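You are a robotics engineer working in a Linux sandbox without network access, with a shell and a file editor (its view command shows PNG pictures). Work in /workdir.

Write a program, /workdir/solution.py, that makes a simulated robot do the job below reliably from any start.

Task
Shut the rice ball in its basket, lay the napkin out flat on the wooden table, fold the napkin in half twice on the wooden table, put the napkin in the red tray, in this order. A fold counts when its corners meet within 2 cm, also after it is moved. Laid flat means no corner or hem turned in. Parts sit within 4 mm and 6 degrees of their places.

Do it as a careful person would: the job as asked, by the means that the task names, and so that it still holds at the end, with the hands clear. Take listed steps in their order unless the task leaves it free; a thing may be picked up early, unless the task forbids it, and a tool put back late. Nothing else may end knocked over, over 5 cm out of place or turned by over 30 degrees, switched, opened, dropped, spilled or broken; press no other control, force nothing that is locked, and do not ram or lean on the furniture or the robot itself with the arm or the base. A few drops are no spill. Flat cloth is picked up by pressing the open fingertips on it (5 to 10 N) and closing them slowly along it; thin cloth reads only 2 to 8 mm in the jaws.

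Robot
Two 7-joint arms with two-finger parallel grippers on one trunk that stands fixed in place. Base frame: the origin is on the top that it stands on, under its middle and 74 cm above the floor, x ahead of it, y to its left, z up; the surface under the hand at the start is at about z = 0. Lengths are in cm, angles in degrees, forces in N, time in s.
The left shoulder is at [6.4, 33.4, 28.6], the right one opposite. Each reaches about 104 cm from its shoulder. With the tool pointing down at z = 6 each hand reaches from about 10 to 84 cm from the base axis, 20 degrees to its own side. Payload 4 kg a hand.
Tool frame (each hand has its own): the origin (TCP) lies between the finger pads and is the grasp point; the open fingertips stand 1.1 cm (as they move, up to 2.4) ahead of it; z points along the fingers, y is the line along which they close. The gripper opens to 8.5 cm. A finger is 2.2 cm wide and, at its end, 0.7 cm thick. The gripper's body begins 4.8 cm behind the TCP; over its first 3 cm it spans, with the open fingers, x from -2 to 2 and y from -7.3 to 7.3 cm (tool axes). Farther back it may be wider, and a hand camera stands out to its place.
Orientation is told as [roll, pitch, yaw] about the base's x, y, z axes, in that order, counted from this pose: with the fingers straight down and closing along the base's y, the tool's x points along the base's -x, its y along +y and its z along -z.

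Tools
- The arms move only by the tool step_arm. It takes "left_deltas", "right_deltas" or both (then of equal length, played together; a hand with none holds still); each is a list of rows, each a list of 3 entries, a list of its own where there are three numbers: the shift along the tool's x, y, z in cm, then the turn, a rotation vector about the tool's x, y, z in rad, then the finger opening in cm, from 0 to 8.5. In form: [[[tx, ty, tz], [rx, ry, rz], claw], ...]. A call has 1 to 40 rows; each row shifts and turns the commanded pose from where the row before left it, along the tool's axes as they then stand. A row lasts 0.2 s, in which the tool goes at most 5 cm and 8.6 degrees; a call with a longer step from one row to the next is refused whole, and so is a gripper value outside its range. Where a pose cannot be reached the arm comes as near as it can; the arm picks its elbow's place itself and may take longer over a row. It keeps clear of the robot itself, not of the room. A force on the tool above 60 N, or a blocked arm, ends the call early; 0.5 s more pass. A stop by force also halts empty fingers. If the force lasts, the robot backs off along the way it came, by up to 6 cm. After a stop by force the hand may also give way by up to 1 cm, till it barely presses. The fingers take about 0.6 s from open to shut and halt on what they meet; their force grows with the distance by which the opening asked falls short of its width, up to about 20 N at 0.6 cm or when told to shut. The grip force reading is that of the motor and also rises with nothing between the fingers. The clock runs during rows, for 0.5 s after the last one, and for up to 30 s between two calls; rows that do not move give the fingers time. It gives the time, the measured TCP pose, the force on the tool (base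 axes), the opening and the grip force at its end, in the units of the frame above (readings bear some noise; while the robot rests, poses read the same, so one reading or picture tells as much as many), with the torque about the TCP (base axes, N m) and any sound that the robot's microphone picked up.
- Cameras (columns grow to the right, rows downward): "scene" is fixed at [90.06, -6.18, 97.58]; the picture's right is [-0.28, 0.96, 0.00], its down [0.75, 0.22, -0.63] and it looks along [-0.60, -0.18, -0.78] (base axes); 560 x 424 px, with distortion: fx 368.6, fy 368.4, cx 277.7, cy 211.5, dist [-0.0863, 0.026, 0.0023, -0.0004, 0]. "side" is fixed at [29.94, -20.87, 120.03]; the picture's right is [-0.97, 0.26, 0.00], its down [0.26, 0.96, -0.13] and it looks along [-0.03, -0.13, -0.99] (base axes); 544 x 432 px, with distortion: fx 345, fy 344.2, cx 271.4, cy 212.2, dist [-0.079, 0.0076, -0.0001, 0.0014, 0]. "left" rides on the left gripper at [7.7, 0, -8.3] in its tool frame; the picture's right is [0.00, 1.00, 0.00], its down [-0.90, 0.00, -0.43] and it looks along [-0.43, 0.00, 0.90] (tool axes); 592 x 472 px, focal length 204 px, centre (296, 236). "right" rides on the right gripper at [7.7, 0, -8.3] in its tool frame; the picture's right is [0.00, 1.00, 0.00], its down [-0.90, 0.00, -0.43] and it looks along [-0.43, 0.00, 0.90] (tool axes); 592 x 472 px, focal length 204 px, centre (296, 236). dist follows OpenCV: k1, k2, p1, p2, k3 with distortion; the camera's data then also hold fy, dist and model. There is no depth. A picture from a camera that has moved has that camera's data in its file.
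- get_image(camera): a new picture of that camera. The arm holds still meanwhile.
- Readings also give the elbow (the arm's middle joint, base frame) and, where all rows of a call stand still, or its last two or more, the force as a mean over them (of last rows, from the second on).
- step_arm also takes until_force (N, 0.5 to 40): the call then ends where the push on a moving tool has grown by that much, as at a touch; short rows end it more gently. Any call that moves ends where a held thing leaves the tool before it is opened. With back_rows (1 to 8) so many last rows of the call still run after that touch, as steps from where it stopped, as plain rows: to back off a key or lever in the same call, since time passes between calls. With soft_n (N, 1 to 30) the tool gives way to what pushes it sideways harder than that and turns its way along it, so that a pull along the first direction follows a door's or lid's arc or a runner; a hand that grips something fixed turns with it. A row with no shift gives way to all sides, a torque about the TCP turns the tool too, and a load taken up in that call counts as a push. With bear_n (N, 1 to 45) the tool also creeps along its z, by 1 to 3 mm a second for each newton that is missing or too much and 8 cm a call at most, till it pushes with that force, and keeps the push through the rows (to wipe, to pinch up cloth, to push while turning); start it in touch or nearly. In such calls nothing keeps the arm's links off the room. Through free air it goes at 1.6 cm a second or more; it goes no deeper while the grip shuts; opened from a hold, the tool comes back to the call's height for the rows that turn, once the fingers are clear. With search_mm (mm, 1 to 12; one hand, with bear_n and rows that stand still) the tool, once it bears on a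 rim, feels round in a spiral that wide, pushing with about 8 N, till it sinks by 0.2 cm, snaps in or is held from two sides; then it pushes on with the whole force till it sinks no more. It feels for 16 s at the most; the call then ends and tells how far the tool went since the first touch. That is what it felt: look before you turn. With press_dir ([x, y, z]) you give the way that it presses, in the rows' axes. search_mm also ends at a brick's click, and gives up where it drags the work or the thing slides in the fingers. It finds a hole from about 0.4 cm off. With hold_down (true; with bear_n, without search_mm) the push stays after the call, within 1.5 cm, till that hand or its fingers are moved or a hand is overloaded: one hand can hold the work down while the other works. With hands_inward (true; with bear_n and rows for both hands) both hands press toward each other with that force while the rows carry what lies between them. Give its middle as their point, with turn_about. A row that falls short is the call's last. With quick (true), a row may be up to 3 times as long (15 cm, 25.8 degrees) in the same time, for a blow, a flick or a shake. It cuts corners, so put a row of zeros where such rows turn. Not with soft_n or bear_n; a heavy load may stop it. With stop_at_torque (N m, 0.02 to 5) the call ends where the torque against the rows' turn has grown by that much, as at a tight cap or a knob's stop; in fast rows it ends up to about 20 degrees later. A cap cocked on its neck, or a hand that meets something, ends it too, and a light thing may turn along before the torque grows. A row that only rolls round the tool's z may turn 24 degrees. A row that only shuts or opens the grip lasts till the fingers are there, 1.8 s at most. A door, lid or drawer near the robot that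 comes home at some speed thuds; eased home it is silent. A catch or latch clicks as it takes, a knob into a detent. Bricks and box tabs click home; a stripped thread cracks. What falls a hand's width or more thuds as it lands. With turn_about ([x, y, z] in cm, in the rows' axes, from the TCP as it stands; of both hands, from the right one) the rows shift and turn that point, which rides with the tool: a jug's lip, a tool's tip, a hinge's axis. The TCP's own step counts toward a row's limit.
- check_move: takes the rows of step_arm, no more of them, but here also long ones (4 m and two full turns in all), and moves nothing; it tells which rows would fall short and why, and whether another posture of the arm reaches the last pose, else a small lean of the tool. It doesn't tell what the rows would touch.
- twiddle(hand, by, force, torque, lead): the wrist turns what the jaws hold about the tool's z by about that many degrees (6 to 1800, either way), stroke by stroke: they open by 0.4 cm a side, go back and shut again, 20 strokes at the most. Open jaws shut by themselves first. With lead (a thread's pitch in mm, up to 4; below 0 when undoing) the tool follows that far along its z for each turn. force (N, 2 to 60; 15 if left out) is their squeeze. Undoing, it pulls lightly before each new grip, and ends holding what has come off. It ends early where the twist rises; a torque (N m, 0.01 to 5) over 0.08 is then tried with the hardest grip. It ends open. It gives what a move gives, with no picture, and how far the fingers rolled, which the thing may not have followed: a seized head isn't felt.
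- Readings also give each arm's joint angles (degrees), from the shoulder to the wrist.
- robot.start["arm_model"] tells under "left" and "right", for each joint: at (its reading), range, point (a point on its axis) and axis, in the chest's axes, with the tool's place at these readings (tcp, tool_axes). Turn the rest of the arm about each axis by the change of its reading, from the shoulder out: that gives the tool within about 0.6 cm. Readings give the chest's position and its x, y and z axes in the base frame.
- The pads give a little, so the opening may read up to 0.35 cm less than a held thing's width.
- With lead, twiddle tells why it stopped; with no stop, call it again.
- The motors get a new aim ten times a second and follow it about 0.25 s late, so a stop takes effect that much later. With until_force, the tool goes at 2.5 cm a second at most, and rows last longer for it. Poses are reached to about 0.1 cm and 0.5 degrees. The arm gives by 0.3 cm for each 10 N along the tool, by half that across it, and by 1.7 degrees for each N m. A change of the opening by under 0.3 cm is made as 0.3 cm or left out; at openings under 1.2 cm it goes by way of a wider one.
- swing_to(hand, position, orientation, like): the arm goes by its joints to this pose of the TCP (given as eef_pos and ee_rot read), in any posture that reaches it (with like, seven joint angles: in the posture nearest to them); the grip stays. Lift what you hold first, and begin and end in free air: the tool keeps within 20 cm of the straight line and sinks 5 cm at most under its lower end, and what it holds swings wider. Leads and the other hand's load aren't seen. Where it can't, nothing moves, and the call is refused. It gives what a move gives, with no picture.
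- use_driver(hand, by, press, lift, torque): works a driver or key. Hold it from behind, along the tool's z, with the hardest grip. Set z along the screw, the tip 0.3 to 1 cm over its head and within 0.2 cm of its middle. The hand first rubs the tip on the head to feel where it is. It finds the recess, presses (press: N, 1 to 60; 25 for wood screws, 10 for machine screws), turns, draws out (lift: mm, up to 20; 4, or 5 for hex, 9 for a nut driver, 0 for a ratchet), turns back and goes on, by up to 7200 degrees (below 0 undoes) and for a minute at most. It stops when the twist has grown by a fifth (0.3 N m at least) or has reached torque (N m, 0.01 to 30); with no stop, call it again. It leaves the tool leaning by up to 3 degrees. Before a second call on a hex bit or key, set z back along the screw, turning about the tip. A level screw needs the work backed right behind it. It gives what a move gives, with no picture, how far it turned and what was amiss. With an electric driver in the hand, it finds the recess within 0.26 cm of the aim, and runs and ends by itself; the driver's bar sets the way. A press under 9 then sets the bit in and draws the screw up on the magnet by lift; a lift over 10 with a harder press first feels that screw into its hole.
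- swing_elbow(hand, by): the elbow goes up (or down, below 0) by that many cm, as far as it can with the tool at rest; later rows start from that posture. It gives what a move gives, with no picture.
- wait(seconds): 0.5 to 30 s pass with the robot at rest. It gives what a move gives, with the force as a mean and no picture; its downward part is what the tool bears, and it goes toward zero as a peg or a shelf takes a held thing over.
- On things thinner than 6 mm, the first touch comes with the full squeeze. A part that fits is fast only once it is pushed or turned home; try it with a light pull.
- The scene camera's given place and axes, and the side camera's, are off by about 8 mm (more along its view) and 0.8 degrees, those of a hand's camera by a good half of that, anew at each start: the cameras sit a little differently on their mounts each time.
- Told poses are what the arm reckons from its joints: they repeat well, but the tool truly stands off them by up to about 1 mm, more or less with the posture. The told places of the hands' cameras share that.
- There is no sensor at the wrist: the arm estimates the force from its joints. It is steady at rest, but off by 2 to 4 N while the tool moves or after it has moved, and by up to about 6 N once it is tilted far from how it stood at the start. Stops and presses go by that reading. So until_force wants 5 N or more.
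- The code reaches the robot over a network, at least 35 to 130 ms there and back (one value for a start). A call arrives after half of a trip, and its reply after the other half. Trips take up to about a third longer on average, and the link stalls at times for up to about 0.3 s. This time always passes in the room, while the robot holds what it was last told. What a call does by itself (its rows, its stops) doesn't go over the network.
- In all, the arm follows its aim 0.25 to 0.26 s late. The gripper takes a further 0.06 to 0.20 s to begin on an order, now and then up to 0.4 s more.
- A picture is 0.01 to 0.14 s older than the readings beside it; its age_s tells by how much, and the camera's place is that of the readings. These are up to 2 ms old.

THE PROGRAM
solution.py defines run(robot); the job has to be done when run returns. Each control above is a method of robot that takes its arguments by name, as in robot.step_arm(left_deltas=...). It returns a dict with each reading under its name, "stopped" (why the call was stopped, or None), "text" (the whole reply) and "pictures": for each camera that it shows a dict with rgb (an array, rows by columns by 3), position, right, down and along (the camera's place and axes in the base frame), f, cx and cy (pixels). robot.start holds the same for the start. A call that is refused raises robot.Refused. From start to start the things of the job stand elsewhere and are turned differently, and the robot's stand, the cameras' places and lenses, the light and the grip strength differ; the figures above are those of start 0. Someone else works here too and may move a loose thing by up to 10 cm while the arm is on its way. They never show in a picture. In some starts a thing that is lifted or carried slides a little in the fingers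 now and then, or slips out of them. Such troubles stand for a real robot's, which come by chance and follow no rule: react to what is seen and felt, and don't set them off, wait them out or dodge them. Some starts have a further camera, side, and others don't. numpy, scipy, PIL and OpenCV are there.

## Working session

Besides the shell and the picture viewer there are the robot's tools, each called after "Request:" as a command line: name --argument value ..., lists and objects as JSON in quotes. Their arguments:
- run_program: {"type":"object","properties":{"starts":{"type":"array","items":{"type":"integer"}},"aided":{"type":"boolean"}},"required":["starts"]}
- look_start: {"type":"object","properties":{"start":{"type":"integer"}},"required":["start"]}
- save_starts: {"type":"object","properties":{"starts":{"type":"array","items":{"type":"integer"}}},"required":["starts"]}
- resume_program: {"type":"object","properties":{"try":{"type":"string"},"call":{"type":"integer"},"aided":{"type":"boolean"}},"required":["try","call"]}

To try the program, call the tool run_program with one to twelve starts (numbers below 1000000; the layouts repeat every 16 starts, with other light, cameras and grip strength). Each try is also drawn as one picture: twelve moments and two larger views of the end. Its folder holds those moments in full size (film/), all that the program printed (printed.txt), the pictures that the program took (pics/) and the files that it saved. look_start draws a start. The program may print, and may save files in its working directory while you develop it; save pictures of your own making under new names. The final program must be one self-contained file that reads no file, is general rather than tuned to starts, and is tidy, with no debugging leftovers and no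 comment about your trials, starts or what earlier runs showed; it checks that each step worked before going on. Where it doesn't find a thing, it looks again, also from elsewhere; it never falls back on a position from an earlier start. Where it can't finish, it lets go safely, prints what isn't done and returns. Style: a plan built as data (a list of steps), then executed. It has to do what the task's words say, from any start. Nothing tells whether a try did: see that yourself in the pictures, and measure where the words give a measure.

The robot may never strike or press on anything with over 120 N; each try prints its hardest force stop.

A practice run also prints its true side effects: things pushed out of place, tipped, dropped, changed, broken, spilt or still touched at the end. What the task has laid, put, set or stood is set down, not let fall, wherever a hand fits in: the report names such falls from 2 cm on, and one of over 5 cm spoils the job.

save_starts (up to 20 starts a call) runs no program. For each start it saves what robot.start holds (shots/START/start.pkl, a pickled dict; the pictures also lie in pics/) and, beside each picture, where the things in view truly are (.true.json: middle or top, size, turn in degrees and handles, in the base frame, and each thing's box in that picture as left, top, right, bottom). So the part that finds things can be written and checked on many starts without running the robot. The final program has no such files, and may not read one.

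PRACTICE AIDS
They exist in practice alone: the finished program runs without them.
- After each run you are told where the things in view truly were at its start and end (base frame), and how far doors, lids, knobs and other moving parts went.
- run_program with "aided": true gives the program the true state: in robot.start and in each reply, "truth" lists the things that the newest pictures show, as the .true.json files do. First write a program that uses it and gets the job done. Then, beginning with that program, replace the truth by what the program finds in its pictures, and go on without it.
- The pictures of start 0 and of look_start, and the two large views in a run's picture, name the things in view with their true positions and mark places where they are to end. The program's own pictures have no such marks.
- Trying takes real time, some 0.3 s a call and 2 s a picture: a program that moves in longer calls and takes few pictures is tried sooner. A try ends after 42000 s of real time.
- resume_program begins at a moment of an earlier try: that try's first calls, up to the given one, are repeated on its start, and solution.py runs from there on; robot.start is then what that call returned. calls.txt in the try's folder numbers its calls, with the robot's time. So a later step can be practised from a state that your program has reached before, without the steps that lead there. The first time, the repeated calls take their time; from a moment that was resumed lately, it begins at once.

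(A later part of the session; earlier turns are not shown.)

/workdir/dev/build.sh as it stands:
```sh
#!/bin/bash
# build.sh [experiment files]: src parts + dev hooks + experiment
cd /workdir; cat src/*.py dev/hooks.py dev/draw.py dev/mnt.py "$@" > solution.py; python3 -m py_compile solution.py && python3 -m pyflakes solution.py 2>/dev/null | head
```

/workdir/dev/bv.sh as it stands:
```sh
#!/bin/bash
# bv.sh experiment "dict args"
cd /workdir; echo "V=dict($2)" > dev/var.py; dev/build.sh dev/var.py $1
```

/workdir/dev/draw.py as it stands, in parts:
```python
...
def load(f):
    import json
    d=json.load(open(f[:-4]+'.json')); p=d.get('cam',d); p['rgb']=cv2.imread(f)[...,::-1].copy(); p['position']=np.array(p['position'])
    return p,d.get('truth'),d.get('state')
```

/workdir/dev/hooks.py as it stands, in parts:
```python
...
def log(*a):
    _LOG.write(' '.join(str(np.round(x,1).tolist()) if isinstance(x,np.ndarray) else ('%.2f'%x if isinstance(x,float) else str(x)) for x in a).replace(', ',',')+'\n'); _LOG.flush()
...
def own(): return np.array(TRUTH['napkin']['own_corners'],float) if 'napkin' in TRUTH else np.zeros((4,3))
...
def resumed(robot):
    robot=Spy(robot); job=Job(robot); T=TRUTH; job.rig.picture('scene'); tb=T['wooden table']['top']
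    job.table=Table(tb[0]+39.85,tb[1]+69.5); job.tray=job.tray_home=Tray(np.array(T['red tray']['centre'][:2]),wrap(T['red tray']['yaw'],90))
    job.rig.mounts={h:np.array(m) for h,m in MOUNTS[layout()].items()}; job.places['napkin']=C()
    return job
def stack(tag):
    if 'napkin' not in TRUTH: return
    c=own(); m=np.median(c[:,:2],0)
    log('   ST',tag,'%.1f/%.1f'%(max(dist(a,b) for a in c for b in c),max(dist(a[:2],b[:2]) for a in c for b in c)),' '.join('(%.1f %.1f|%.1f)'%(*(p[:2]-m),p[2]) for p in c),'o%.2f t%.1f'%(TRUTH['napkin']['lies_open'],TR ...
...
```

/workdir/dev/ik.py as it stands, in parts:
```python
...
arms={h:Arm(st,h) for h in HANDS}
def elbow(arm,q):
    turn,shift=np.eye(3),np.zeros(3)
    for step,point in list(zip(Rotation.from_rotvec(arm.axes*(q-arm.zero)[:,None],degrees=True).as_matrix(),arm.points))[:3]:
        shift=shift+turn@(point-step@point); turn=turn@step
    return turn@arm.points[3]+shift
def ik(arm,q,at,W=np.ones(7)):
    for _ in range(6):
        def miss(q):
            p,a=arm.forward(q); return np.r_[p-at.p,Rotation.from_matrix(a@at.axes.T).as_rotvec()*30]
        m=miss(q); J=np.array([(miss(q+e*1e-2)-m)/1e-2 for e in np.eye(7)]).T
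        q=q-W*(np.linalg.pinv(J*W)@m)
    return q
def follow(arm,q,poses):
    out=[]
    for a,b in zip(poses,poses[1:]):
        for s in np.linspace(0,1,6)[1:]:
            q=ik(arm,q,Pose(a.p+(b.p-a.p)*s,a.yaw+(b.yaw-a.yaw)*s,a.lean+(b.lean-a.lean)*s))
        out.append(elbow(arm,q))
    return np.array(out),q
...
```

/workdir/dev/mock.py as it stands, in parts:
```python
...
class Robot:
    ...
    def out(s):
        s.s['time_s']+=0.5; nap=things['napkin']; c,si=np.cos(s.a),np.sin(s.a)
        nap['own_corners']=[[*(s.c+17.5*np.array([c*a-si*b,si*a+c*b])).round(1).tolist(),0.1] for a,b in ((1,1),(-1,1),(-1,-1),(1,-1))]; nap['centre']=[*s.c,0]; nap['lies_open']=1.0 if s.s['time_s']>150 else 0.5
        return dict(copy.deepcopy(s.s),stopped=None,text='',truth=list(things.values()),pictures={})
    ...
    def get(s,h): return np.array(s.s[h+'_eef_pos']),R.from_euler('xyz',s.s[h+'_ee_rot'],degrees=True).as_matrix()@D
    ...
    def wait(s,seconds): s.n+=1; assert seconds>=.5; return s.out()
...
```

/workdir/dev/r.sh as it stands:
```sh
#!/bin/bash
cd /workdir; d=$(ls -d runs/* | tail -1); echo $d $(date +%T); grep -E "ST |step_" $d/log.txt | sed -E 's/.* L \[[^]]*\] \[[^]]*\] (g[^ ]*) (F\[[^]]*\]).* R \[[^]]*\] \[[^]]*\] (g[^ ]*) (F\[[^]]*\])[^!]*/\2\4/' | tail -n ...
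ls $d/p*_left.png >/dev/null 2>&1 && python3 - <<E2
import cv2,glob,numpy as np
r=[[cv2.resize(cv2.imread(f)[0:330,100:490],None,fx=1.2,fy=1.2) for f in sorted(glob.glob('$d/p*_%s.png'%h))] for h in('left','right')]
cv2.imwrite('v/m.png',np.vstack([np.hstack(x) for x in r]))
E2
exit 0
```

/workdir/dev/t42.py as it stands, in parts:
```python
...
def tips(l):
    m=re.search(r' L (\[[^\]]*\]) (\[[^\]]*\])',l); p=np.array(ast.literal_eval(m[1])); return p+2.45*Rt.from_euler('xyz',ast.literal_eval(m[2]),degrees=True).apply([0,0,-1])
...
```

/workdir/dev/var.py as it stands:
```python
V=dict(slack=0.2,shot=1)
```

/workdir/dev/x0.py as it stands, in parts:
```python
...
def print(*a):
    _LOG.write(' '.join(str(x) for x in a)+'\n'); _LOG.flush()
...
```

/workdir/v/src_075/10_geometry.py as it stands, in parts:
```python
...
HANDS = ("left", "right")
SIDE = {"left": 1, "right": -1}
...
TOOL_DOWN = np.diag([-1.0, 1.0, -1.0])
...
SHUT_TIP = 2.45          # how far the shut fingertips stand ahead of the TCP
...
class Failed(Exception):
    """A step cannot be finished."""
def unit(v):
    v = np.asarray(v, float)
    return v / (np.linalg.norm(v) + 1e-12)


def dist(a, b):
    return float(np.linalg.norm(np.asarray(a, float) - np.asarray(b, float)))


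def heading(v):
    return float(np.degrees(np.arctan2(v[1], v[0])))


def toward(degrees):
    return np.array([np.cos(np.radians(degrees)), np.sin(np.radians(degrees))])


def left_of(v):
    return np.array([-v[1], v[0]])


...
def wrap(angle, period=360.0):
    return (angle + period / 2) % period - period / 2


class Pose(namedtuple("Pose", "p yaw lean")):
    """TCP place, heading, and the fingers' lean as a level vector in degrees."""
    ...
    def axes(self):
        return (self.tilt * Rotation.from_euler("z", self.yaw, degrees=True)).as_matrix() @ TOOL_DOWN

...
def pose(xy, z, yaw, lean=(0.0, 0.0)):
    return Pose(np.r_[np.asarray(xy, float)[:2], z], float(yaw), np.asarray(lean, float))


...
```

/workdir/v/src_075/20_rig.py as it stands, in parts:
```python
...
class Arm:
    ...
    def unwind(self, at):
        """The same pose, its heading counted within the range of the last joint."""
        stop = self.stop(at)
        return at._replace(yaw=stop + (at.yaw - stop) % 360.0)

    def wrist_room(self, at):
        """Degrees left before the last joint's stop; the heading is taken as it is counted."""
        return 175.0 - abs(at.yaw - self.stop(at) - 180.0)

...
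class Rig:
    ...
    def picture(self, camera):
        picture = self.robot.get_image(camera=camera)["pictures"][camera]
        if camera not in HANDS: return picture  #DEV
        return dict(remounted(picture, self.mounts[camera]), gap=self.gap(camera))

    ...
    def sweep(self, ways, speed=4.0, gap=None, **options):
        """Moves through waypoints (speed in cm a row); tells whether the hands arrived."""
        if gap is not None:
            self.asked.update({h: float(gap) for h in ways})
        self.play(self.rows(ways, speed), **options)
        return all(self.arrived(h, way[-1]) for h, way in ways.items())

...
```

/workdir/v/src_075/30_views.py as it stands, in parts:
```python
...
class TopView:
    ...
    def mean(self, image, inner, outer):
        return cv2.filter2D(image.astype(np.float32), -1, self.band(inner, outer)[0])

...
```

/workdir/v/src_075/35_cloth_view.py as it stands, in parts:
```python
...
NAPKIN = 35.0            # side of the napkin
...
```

View /workdir/v/m.png

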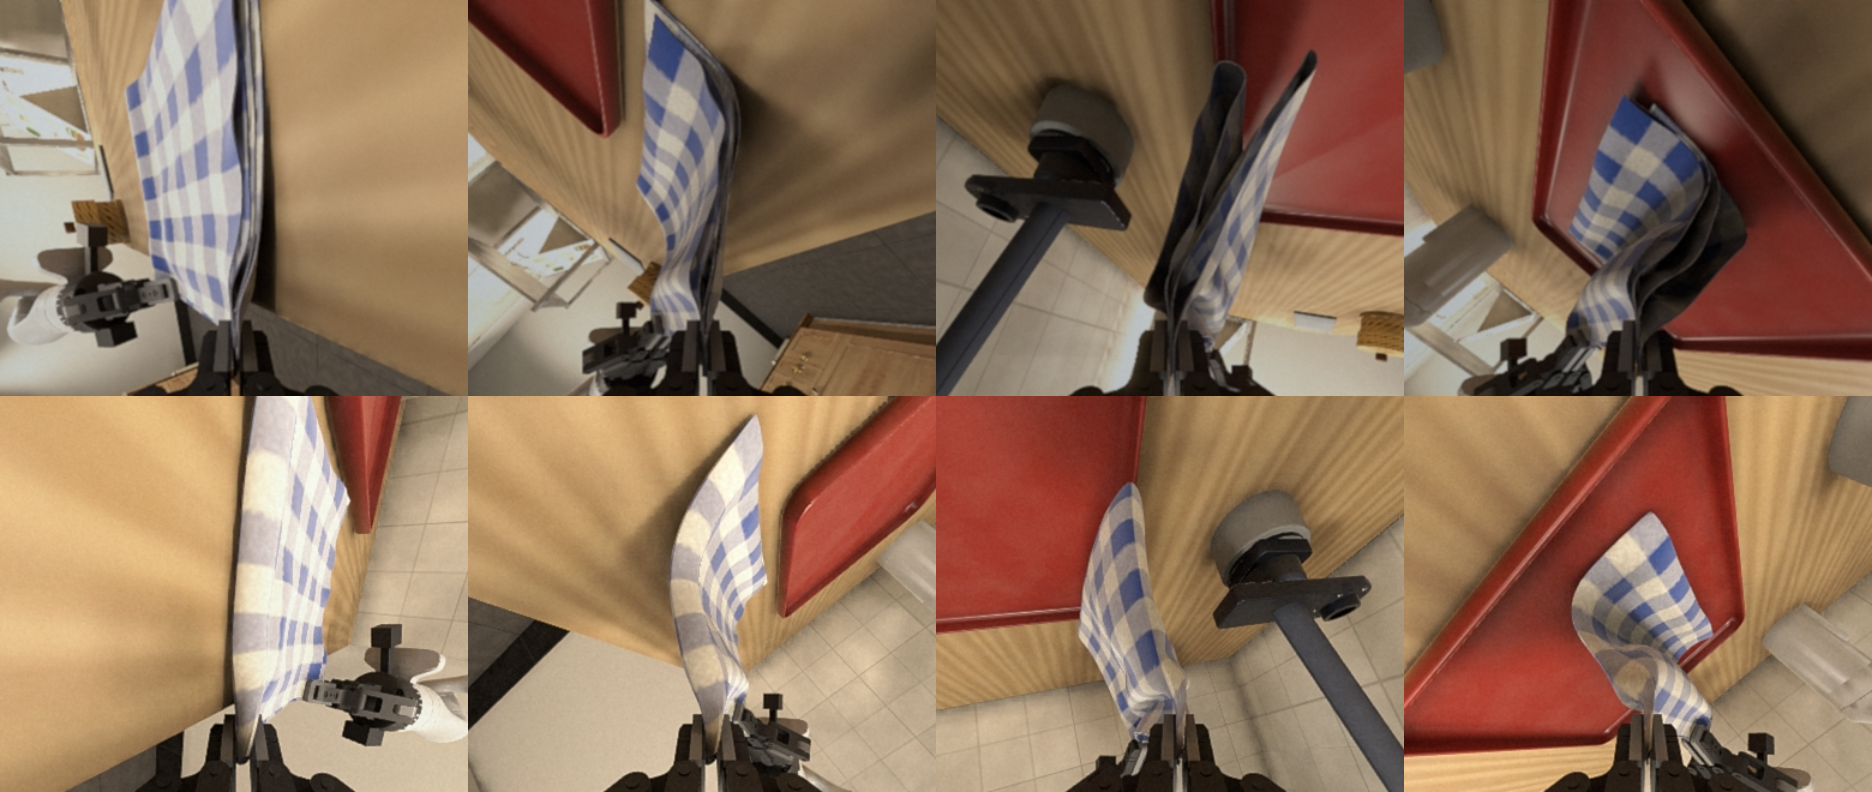

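```bash
cd /workdir && cat dev/ik.py | head -40; cat > dev/e42.py <<'EOF'
def cp(rig,hand,xy,height,way,rise,kink):
    side=SIDE[hand]; turned=heading(way)-side*12.0
    base=pose(xy,height,turned,toward(turned-side*90.0)*60.0)
    turn=Rotation.from_rotvec(np.r_[left_of(way),0]*-rise,degrees=True)*Rotation.from_rotvec(np.r_[way,0]*side*(kink-30),degrees=True)*Rotation.from_matrix(base.axes@TOOL_DOWN)
    down=turn.apply([0.0,0.0,-1.0]); lean=unit(down[:2])*np.degrees(np.arccos(np.clip(-down[2],-1.0,1.0)))
    level=Rotation.from_rotvec([lean[1],-lean[0],0.0],degrees=True).inv()*turn
    at=Pose(np.r_[xy,height]-down*SHUT_TIP,heading(level.apply([1,0,0])),lean)
    w,e=rig.arms[hand].elbow(at); log('   WAY',hand,at.tips,'wrist',w,'d %.1f'%dist(w,rig.arms[hand].shoulder),'cam',at.camera,'yaw %.0f slant %.0f'%(at.yaw,np.linalg.norm(lean)),'room %.0f'%rig.arms[hand].wrist_room(rig.arms[hand].unwind(at)))
    return at
def run(robot):
    job=resumed(robot); rig=job.rig; rig.asked={h:0.0 for h in HANDS}
    spots={h:rig.pose(h).tips[:2] for h in HANDS}
    way=toward(np.mean([wrap(rig.pose(h).yaw) for h in HANDS])); out={h:SIDE[h]*left_of(way) for h in HANDS}
    here=np.mean(list(spots.values()),axis=0); there=job.tray.middle+way*(NAPKIN/4-1.0)+V.get('off',(0,0))
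    def shot(tag,pic=True):
        stack(tag); log('   MARK abs',own())
        if V.get('shot') and pic: rig.picture('left'); rig.picture('right')
    def P(h,origin,path): return [cp(rig,h,spots[h]-here+origin+way*a+out[h]*(o-V['slack']),z,way,r,k) for a,o,z,r,k in path]
    def go(speed,*parts,**kw):
        if not rig.sweep({h:sum((P(h,*p) for p in parts),[]) for h in HANDS},speed,**kw) and rig.state['stopped']: raise Failed('stop')
    go(2.0,(here,V['lift']),(there,V['lay'][:1])); rig.wait(1.0); shot('hung')
    go(1.5,(there,V['lay'][1:4])); shot('half')
    go(1.5,(there,V['lay'][4:])); shot('down')
    go(0.3,(there,V['out'][:1]),gap=V['gap']); shot('open',0)
    go(1.0,(there,V['out'][1:])); rig.wait(1.5); shot('free')
EOF
dev/bv.sh dev/e42.py "slack=0.2,gap=1.5,off=(0,-1.5),shot=1,lift=((-0.5,0,3,15,30),(-5,0,10,50,20),(-12,0,16,70,5),(-16,0,20.5,75,0)),lay=((-18.5,0,20,75,-27),(-17,0,16.5,75,-23),(-13.5,0,13.8,65,-12),(-7.5,0,9,50,6),(-1.8,-.1,4.2,25,33),(0,-.2,2.3,15,43)),out=((0,-.2,2.6,15,43),(1.2,3.8,2.6,10,43),(1.2,5,6,10,43))"; cat dev/mock.py | head -60
```

```text
import pickle,json,glob,numpy as np
exec(''.join(open(f).read() for f in sorted(glob.glob('/workdir/src/*.py'))))
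st=pickle.load(open('/workdir/shots/7/start.pkl','rb'))
arms={h:Arm(st,h) for h in HANDS}
def elbow(arm,q):
    turn,shift=np.eye(3),np.zeros(3)
    for step,point in list(zip(Rotation.from_rotvec(arm.axes*(q-arm.zero)[:,None],degrees=True).as_matrix(),arm.points))[:3]:
        shift=shift+turn@(point-step@point); turn=turn@step
    return turn@arm.points[3]+shift
def ik(arm,q,at,W=np.ones(7)):
    for _ in range(6):
        def miss(q):
            p,a=arm.forward(q); return np.r_[p-at.p,Rotation.from_matrix(a@at.axes.T).as_rotvec()*30]
        m=miss(q); J=np.array([(miss(q+e*1e-2)-m)/1e-2 for e in np.eye(7)]).T
        q=q-W*(np.linalg.pinv(J*W)@m)
    return q
def follow(arm,q,poses):
    out=[]
    for a,b in zip(poses,poses[1:]):
        for s in np.linspace(0,1,6)[1:]:
            q=ik(arm,q,Pose(a.p+(b.p-a.p)*s,a.yaw+(b.yaw-a.yaw)*s,a.lean+(b.lean-a.lean)*s))
        out.append(elbow(arm,q))
    return np.array(out),q
if __name__=='__main__':
    S=json.load(open('/workdir/runs/067_start135/p037_left.json'))['state']
    rig=type('R',(),dict(arms=arms))
    for h,y in (('left',1.9),('right',-11.0)):
        q=np.array(S[h+'_joint angles']); print(h,q,elbow(arms[h],q).round(),S[h+'_elbow'])
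        for dy in (0,-5):
            ps=[flank_pose(rig,h,np.array([57.8-33*s,y+dy]),z,np.array([1.,0]),r,sl) for s,z,r,sl in ((0,0,0,60),)+TURN_OVER]
            for j3 in (None,0,-20,20):
                q0=q.copy()
                if j3 is not None:
                    q0[2]=j3; W=np.ones(7); W[2]=0; q0=ik(arms[h],ik(arms[h],q0,ps[0],W),ps[0],W)
                else: q0=ik(arms[h],q0,ps[0])
                e,q1=follow(arms[h],q0,ps); print(dy,j3,elbow(arms[h],q0).round(),e[:,1].round(),q0.round(),q1.round())
"""Kinematic stand-in that only exercises code paths: mock.py start"""
import pickle,sys,json,os,copy,numpy as np,cv2
from scipy.spatial.transform import Rotation as R
n=int(sys.argv[1]); src=open('/workdir/solution.py').read()
st=pickle.load(open('/workdir/shots/%d/start.pkl'%n,'rb'))
things={t['name']:t for f in ('scene','left','right') for t in json.load(open('/workdir/shots/%d/pics/000_%s.true.json'%(n,f)))['things']}
os.makedirs('/tmp/mock',exist_ok=True); os.chdir('/tmp/mock'); os.system('rm -f /tmp/mock/*')
G={}; exec(compile(src,'solution.py','exec'),G)
D=np.diag([-1.,1,-1])
class Robot:
    class Refused(Exception): pass
    def __init__(s):
        s.s={k:v for k,v in st.items() if k!='pictures'}; s.start=dict(st,truth=list(things.values())); s.c=np.array(things['napkin']['centre'][:2]) if not os.environ.get("FLAT") else np.array([35.,-2.]); s.a=0.; s.n=0
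        s.arms={h:G['Arm'](st,h) for h in ('left','right')}
    def out(s):
        s.s['time_s']+=0.5; nap=things['napkin']; c,si=np.cos(s.a),np.sin(s.a)
        nap['own_corners']=[[*(s.c+17.5*np.array([c*a-si*b,si*a+c*b])).round(1).tolist(),0.1] for a,b in ((1,1),(-1,1),(-1,-1),(1,-1))]; nap['centre']=[*s.c,0]; nap['lies_open']=1.0 if s.s['time_s']>150 else 0.5
        return dict(copy.deepcopy(s.s),stopped=None,text='',truth=list(things.values()),pictures={})
    def put(s,h,p,M):
        s.s[h+'_eef_pos']=list(map(float,p)); s.s[h+'_ee_rot']=R.from_matrix(M@D).as_euler('xyz',degrees=True).tolist()
        a=s.arms[h]; b=a.bearing(p-M[:,2]*31); yaw=np.degrees(np.arctan2(-M[1,0],-M[0,0])); j=(yaw-b)%360-180
        if abs(j)>172: print('WRIST STOP',h,np.round(p),round(yaw),'call',s.n)
        if np.linalg.norm(p-M[:,2]*31-a.shoulder)<24.5: print('TOO NEAR',h,np.round(p),'call',s.n)
        s.s[h+'_joint angles']=[0]*6+[j*a.axes[0,2]]; s.s[h+'_elbow']=[*(a.base+0.3*((p-M[:,2]*31)[:2]-a.base)),60]
    def get(s,h): return np.array(s.s[h+'_eef_pos']),R.from_euler('xyz',s.s[h+'_ee_rot'],degrees=True).as_matrix()@D
    def step_arm(s,left_deltas=None,right_deltas=None,**o):
        s.n+=1; json.dumps([left_deltas,right_deltas,o])
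        if left_deltas and right_deltas: assert len(left_deltas)==len(right_deltas)
        for h,rows in (('left',left_deltas),('right',right_deltas)):
            if not rows: continue
            assert 1<=len(rows)<=40; p,M=s.get(h)
            for t,r,g in rows:
                assert np.linalg.norm(t)<=5 and np.linalg.norm(r)<=np.radians(8.6) and 0<=g<=8.5,(t,r,g)
                p=p+M@t; M=M@R.from_rotvec(r).as_matrix(); s.put(h,p,M)
                if h=='right' and g==0 and p[2]>40: s.c=np.array([things['wooden table']['top'][0]+19,-4])
            s.s[h+'_finger_gap']=max(g,0.2)
        if 'bear_n' in o: assert 1<=o['bear_n']<=45
        s.s['time_s']+=0.2*len(left_deltas or right_deltas); return s.out()
    def swing_to(s,hand,position,orientation,like=None):
        s.n+=1; print('swing',hand,'call',s.n); s.put(hand,np.array(position),R.from_euler('xyz',orientation,degrees=True).as_matrix()@D); s.s['time_s']+=6; return s.out()
    def swing_elbow(s,hand,by): s.n+=1; return s.out()
    def wait(s,seconds): s.n+=1; assert seconds>=.5; return s.out()
    def get_image(s,camera):
        s.n+=1; pic=dict(st['pictures'][camera])
        if camera in ('left','right'):
            p,M=s.get(camera); A=np.array([[0,1,0],[-.9026,0,-.4305],[-.4305,0,.9026]])@M.T; c=p+M@[7.7,0,-8.3]
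            v,u=np.mgrid[0:472,0:592]; d=np.stack([(u-296)/204,(v-236)/204,np.ones(u.shape)],-1)@A; P=c+d*(-c[2]/np.minimum(d[...,2:],-1e-3))
            q=(P[...,:2]-s.c+17.5)/1.75; ins=(abs(P[...,:2]-s.c)<getattr(s,"half",(17.5,17.5))).all(-1); k=(q//1%2).sum(-1).astype(int)
            im=np.where(ins[...,None],np.array([[235,232,225],[185,185,200],[70,95,175]])[k],[215,175,125]).astype(np.uint8)
            pic.update(rgb=cv2.GaussianBlur(im,(0,0),.7),position=c,right=A[0],down=A[1],along=A[2])
        return dict(s.out(),pictures={camera:pic})
r=Robot(); tb=things['wooden table']['top']; TR=[G['Tray'](np.array(things['red tray']['centre'][:2]),G['wrap'](things['red tray']['yaw'],90))]
P=lambda k:np.array(things[k]['centre'][:2])
G['find_table']=lambda p:G['Table'](tb[0]+39,tb[1]+69.5); G['mount_error']=lambda *a:np.zeros(3)
G['find_tray']=lambda p,t,c,h:TR[0]
G['find_basket']=lambda *a:P('rice basket')
G['find_ball']=lambda p,t,c,h,foot=.5:P('sticky rice ball' if foot==.5 else 'rice basket')
G['find_lid']=lambda p,t,c,h,foot=.5:P('woven lid' if foot==.5 else 'rice basket')
_step=r.step_arm; HELD=[0]
def step(left_deltas=None,right_deltas=None,**o):
```

```bash
cd /workdir && cat > dev/t43.py <<'EOF'
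import sys
__name__='x'; exec(open('/workdir/dev/ik.py').read()); exec(open('/workdir/dev/var.py').read())
def log(*a): print(*[np.round(x,1) if isinstance(x,np.ndarray) else x for x in a])
exec(open('/workdir/dev/e42.py').read())
S=json.load(open('/workdir/runs/081_start207/p002_left.json'))['state']; rig=type('R',(),dict(arms=arms)); way=np.array([1.,0])
for h in HANDS:
    q=np.array(S[h+'_joint angles']); s=np.array([0,SIDE[h]*5.6])
    ps=[cp(rig,h,o+s+way*a+[0,SIDE[h]*d],z,way,r,k) for o,path in ((np.array([58,-10.5]),((0,0,0.3,0,30),)+V['lift']),(np.array([35.1,0])+V['off'],V['lay']+V['out'])) for a,d,z,r,k in path]
    ps=[arms[h].unwind(p) for p in ps]
    e,q1=follow(arms[h],ik(arms[h],q,ps[0]),ps); print(e.round().T,q1.round())
EOF
python3 dev/t43.py
```

```text
   WAY left [58.  -4.9  0.3] wrist [64.  23.4 17. ] d 59.9 cam [52.4  5.8  5.7] yaw -12 slant 60 room 44
   WAY left [57.5 -4.9  3. ] wrist [59.  23.4 20.7] d 54.4 cam [50.7  5.8  6.7] yaw -20 slant 58 room 66
   WAY left [53.  -4.9 10. ] wrist [48.  25.9 22. ] d 43.1 cam [46.8  6.6  7.9] yaw -47 slant 69 room 122
   WAY left [46.  -4.9 16. ] wrist [45.1 27.8 22.7] d 39.8 cam [43.8  7.1 10.9] yaw -74 slant 78 room 143
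   WAY left [42.  -4.9 20.5] wrist [43.3 28.  26.4] d 37.7 cam [41.2  7.1 14.9] yaw -83 slant 80 room 148
   WAY left [16.6  4.1 20. ] wrist [32.3 33.6 22. ] d 27.1 cam [21.  14.4 13. ] yaw -111 slant 87 room 152
   WAY left [18.1  4.1 16.5] wrist [31.8 34.5 19.1] d 27.5 cam [21.8 14.8  9.7] yaw -106 slant 86 room 151
   WAY left [21.6  4.1 13.8] wrist [30.1 36.3 16.5] d 27.1 cam [22.1 15.7  7.4] yaw -86 slant 85 room 138
   WAY left [27.6  4.1  9. ] wrist [28.6 36.8 16. ] d 26.1 cam [23.6 16.1  5.1] yaw -57 slant 78 room 120
   WAY left [33.3  4.   4.2] wrist [31.1 31.4 23.2] d 25.7 cam [25.7 14.4  7.2] yaw -25 slant 55 room 92
   WAY left [35.1  3.9  2.3] wrist [35.1 27.7 25.8] d 29.7 cam [27.7 13.1  8.2] yaw -17 slant 45 room 77
   WAY left [35.1  3.9  2.6] wrist [35.1 27.7 26.1] d 29.6 cam [27.7 13.1  8.5] yaw -17 slant 45 room 77
   WAY left [36.3  7.9  2.6] wrist [38.3 31.7 26. ] d 32.4 cam [29.5 17.1  9.2] yaw -15 slant 46 room 71
   WAY left [36.3  9.1  6. ] wrist [38.3 32.9 29.4] d 32.3 cam [29.5 18.3 12.6] yaw -15 slant 46 room 71
[[42. 39. 39. 36. 41. 43. 45. 46. 39. 35. 34. 36. 34.]
 [20. 22. 24. 25. 28. 29. 31. 30. 22. 19. 19. 22. 24.]
 [47. 52. 53. 57. 52. 48. 43. 41. 52. 56. 56. 56. 59.]] [ 20.  43.  28. 131. -81.  65. -88.]
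   WAY right [ 58.  -16.1   0.3] wrist [ 64.  -44.4  17. ] d 60.3 cam [ 52.4 -26.8   5.7] yaw 12 slant 60 room 50
   WAY right [ 57.5 -16.1   3. ] wrist [ 59.  -44.4  20.7] d 54.8 cam [ 50.7 -26.8   6.7] yaw 20 slant 58 room 70
   WAY right [ 53.  -16.1  10. ] wrist [ 48.  -46.9  22. ] d 44.8 cam [ 46.8 -27.6   7.9] yaw 47 slant 69 room 122
   WAY right [ 46.  -16.1  16. ] wrist [ 45.1 -48.8  22.7] d 42.6 cam [ 43.8 -28.1  10.9] yaw 74 slant 78 room 144
   WAY right [ 42.  -16.1  20.5] wrist [ 43.3 -49.   26.4] d 40.6 cam [ 41.2 -28.1  14.9] yaw 83 slant 80 room 149
   WAY right [16.6 -7.1 20. ] wrist [ 32.3 -36.6  22. ] d 27.4 cam [ 21.  -17.4  13. ] yaw 111 slant 87 room 153
   WAY right [18.1 -7.1 16.5] wrist [ 31.8 -37.5  19.1] d 27.9 cam [ 21.8 -17.8   9.7] yaw 106 slant 86 room 152
   WAY right [21.6 -7.1 13.8] wrist [ 30.1 -39.3  16.5] d 27.7 cam [ 22.1 -18.7   7.4] yaw 86 slant 85 room 140
   WAY right [27.6 -7.1  9. ] wrist [ 28.6 -39.8  16. ] d 26.7 cam [ 23.6 -19.1   5.1] yaw 57 slant 78 room 121
   WAY right [33.3 -7.   4.2] wrist [ 31.1 -34.4  23.2] d 25.7 cam [ 25.7 -17.4   7.2] yaw 25 slant 55 room 92
   WAY right [35.1 -6.9  2.3] wrist [ 35.1 -30.7  25.8] d 29.3 cam [ 27.7 -16.1   8.2] yaw 17 slant 45 room 77
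   WAY right [35.1 -6.9  2.6] wrist [ 35.1 -30.7  26.1] d 29.2 cam [ 27.7 -16.1   8.5] yaw 17 slant 45 room 77
   WAY right [ 36.3 -10.9   2.6] wrist [ 38.3 -34.7  26. ] d 32.4 cam [ 29.5 -20.1   9.2] yaw 15 slant 46 room 72
   WAY right [ 36.3 -12.1   6. ] wrist [ 38.3 -35.9  29.4] d 32.4 cam [ 29.5 -21.3  12.6] yaw 15 slant 46 room 72
[[ 44.  40.  38.  36.  40.  42.  44.  44.  40.  37.  36.  37.  34.]
 [-35. -41. -44. -44. -39. -40. -43. -43. -33. -29. -29. -32. -32.]
 [ 47.  52.  53.  56.  52.  49.  45.  43.  53.  57.  57.  57.  60.]] [  2.  41.  10. 131. -74.  54. -89.]
```

```bash
cd /workdir && dev/bv.sh dev/e42.py "slack=0.2,gap=1.5,off=(0,-1.5),shot=1,lift=((-0.5,0,3,15,30),(-5,0,10,45,30),(-12,0,16,65,20),(-16,0,20.5,75,5)),lay=((-18.5,0,20,75,-27),(-17,0,16.5,75,-23),(-13.5,0,13.8,65,-12),(-7.5,0,9,48,6),(-1.8,-.1,4.2,23,33),(0,-.2,2.3,15,43)),out=((0,-.2,2.6,15,43),(1.2,3.8,2.6,10,43),(1.2,5,6,10,43))"
```

```text
(no output)
```

Request:
resume_program --try "076_start207" --call 235 --aided true

```text
start 207: the program ran to its end; ended at 513 s after 16 calls; force stops 0; side effects: rice tray was pushed out of place; picture: runs/082_start207/film.png
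truly, at the start (base frame, cm): rice basket middle [50.4, -50.7, 4.0], turned 79.0 degrees; sticky rice ball middle [34.5, -63.5, 3.2], turned -32.0 degrees; woven lid middle [35.6, -81.6, 3.6], turned -128.0 degrees; napkin middle [12.5, -75.2, 1.7], its own corners [[17.6, -72.9, 0.1], [19.6, -83.6, 1.8], [6.5, -83.6, 0.1], [2.1, -63.6, 0.2]], 32% lying open; wooden table top [16.5, -22.5, 0.0], turned -90.0 degrees; rice tray top [38.1, 1.3, 0.4], turned 91.0 degrees; red tray middle [38.1, 1.3, 1.0], turned 91.0 degrees
truly, at the end (base frame, cm): rice basket middle [50.9, -50.9, 4.0], turned 81.0 degrees; woven lid middle [50.9, -51.0, 7.6], turned -130.0 degrees; napkin middle [28.4, -1.8, 0.7], its own corners [[37.2, 6.2, 0.9], [37.1, 6.7, 0.7], [36.9, 7.2, 0.6], [37.2, 5.1, 0.9]], 27% lying open; wooden table top [16.5, -22.5, 0.0], turned -90.0 degrees; rice tray top [27.8, -0.5, 0.4], turned 89.0 degrees; red tray middle [27.8, -0.5, 1.0], turned 89.0 degrees
```

```bash
cd /workdir && dev/r.sh >/dev/null; grep -E "ST |step_" runs/082*/log.txt | cut -c1-220
```

```text
#2 t=496.6 step_ L [18.0,6.1,19.9] [-64,-81,-54] g0.28/41 F[-1,-5,-2] el[41,27,52] j7=12 R [17.8,-9.2,20.0] [63,-82,55] g0.28/40 F[-1,1,-1] el[40,-38,53] j7=5 
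   ST hung 1.4/1.3 (-0.1 -0.0|20.3) (0.1 0.0|20.1) (0.1 0.3|19.8) (-0.6 -0.8|20.3) o0.06 t21.0
#6 t=502.1 step_ L [28.0,6.6,9.4] [-71,-52,-17] g0.28/41 F[-1,-2,0] el[46,29,41] j7=-3 R [27.9,-9.4,9.5] [71,-52,18] g0.28/41 F[-3,2,2] el[44,-42,43] j7=-6 
   ST half 1.4/1.4 (0.1 -0.1|9.8) (-0.0 0.1|9.6) (-0.1 0.5|9.4) (0.1 -0.9|9.7) o0.19 t10.0
#9 t=505.9 step_ L [35.3,5.7,4.1] [-44,-12,-12] g0.28/41 F[-1,0,0] el[34,17,56] j7=-75 R [35.3,-8.6,4.0] [44,-12,12] g0.28/41 F[-2,0,2] el[36,-28,57] j7=-70 
   ST down 1.6/1.4 (0.1 -0.1|4.3) (-0.1 0.1|4.3) (-0.6 0.5|4.5) (0.1 -0.7|3.7) o0.24 t4.5
#12 t=507.5 step_ L [35.4,5.6,4.3] [-44,-12,-12] g1.48/0 F[-1,1,-1] el[34,18,56] j7=-76 R [35.3,-8.6,4.2] [44,-12,12] g1.48/0 F[-2,0,0] el[36,-28,57] j7=-71 
   ST open 2.0/1.8 (0.1 -0.2|4.3) (-0.1 0.2|4.3) (-0.4 0.6|4.4) (0.5 -1.0|3.7) o0.25 t4.7
#13 t=510.1 step_ L [36.7,10.9,7.7] [-45,-7,-11] g1.48/0 F[-1,0,-2] el[34,22,58] j7=-87 R [36.7,-13.7,7.8] [45,-7,12] g1.48/0 F[0,0,-2] el[34,-31,60] j7=-90 
   ST free 2.1/2.1 (0.0 -0.2|0.9) (-0.1 0.2|0.7) (-0.3 0.8|0.6) (0.0 -1.4|0.9) o0.27 t2.0
```

View /workdir/v/m.png

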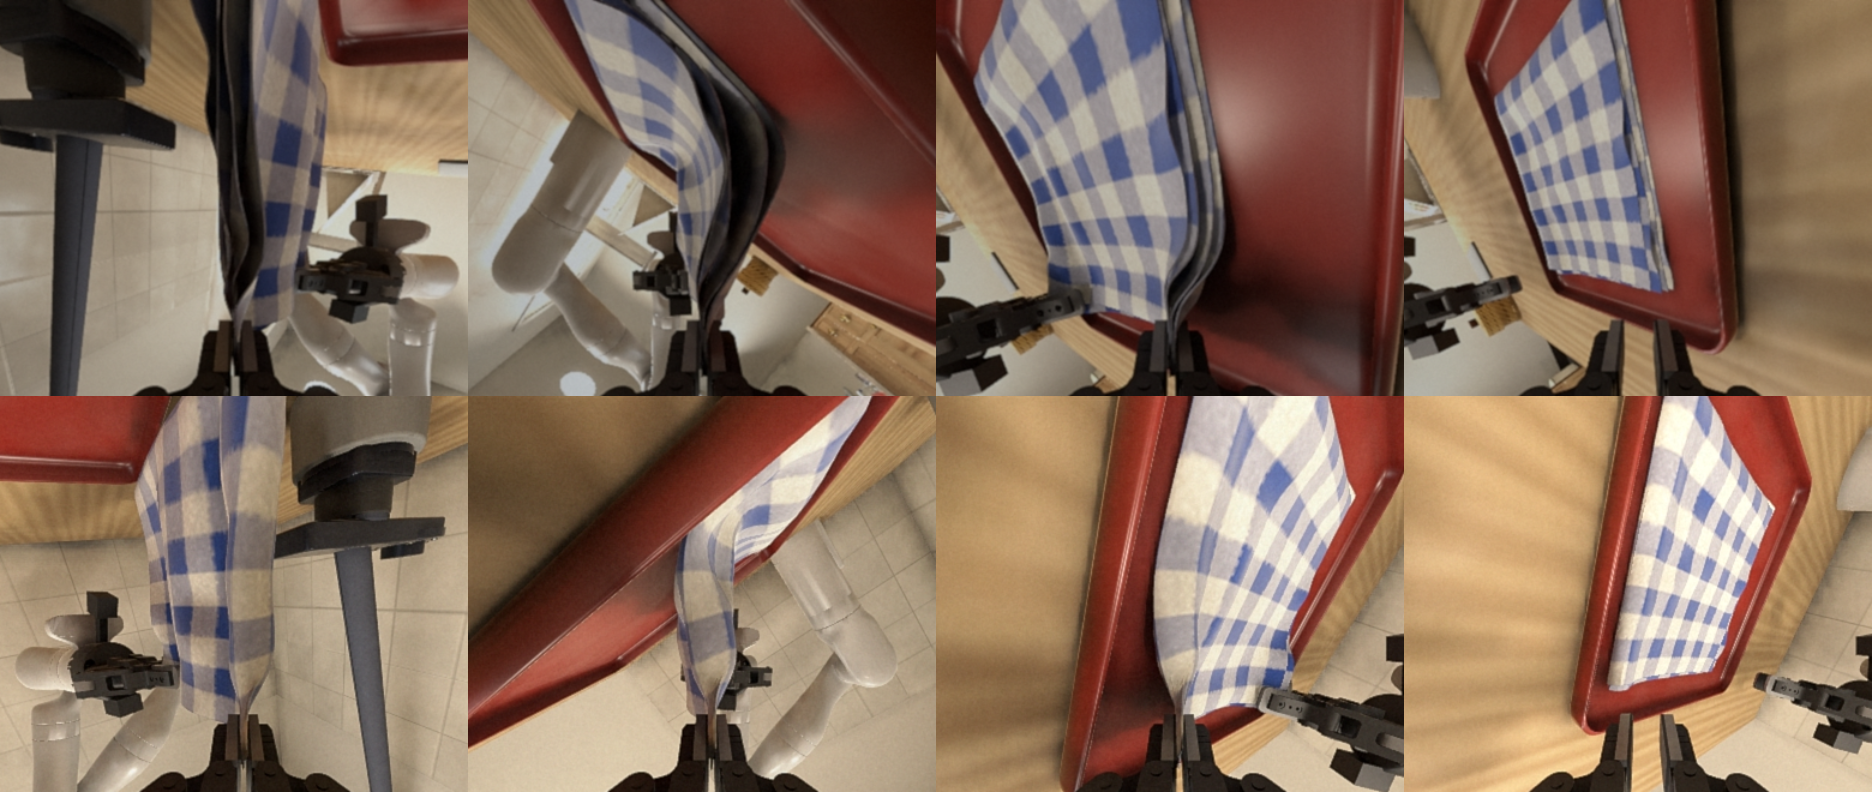

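Request:
resume_program --try "076_start202" --call 214 --aided true

```text
start 202: the program ran to its end; ended at 445 s after 16 calls; force stops 0; side effects: rice tray was pushed out of place; picture: runs/083_start202/film.png
truly, at the start (base frame, cm): rice basket middle [46.6, -53.7, 4.0], turned -172.0 degrees; sticky rice ball middle [38.7, -68.2, 2.3], turned -171.0 degrees; woven lid middle [38.1, -87.2, 3.6], turned -131.0 degrees; napkin middle [19.4, -83.9, 1.7], its own corners [[22.5, -81.3, 0.1], [30.0, -86.2, 1.6], [20.4, -93.1, 0.1], [5.0, -76.0, 0.1]], 32% lying open; wooden table top [16.5, -27.5, 0.0], turned -90.0 degrees; rice tray top [39.9, -0.4, 0.4], turned 92.0 degrees; red tray middle [39.9, -0.4, 1.0], turned 92.0 degrees
truly, at the end (base frame, cm): rice basket middle [46.7, -53.2, 4.0], turned -172.0 degrees; sticky rice ball middle [46.5, -53.1, 5.6], turned -171.0 degrees; woven lid middle [46.7, -53.3, 7.6], turned -132.0 degrees; napkin middle [28.4, -2.0, 0.7], its own corners [[36.6, 6.0, 0.5], [37.3, 5.9, 0.7], [37.0, 6.3, 1.0], [36.4, 6.2, 1.2]], 26% lying open; wooden table top [16.5, -27.5, 0.0], turned -90.0 degrees; rice tray top [27.5, -0.6, 0.4], turned 89.0 degrees; red tray middle [27.5, -0.6, 1.0], turned 89.0 degrees
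```

Request:
resume_program --try "076_start205" --call 286 --aided true

```text
start 205: the program ran to its end; ended at 610 s after 16 calls; force stops 0; side effects: rice tray was pushed out of place; picture: runs/084_start205/film.png
truly, at the start (base frame, cm): rice basket middle [44.1, -49.5, 4.0], turned 44.0 degrees; sticky rice ball middle [35.6, -70.7, 2.2], turned 14.0 degrees; woven lid middle [48.5, -80.7, 3.7], turned -70.0 degrees; napkin middle [17.0, -73.2, 1.7], its own corners [[20.6, -71.5, 0.1], [27.1, -75.1, 1.2], [15.2, -84.8, 0.1], [4.3, -62.5, 0.1]], 33% lying open; wooden table top [16.5, -22.5, 0.0], turned -90.0 degrees; rice tray top [35.5, 1.9, 0.4], turned 101.0 degrees; red tray middle [35.5, 1.9, 1.0], turned 101.0 degrees
truly, at the end (base frame, cm): rice basket middle [44.1, -49.5, 4.0], turned 44.0 degrees; sticky rice ball middle [44.2, -49.3, 5.6], turned 11.0 degrees; woven lid middle [44.2, -49.4, 7.6], turned -76.0 degrees; napkin middle [28.3, -2.3, 0.7], its own corners [[36.6, 6.6, 0.8], [36.7, 5.0, 0.8], [37.1, 5.4, 0.6], [36.8, 6.2, 0.8]], 26% lying open; wooden table top [16.5, -22.5, 0.0], turned -90.0 degrees; rice tray top [27.8, -0.7, 0.4], turned 89.0 degrees; red tray middle [27.8, -0.7, 1.0], turned 89.0 degrees
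```

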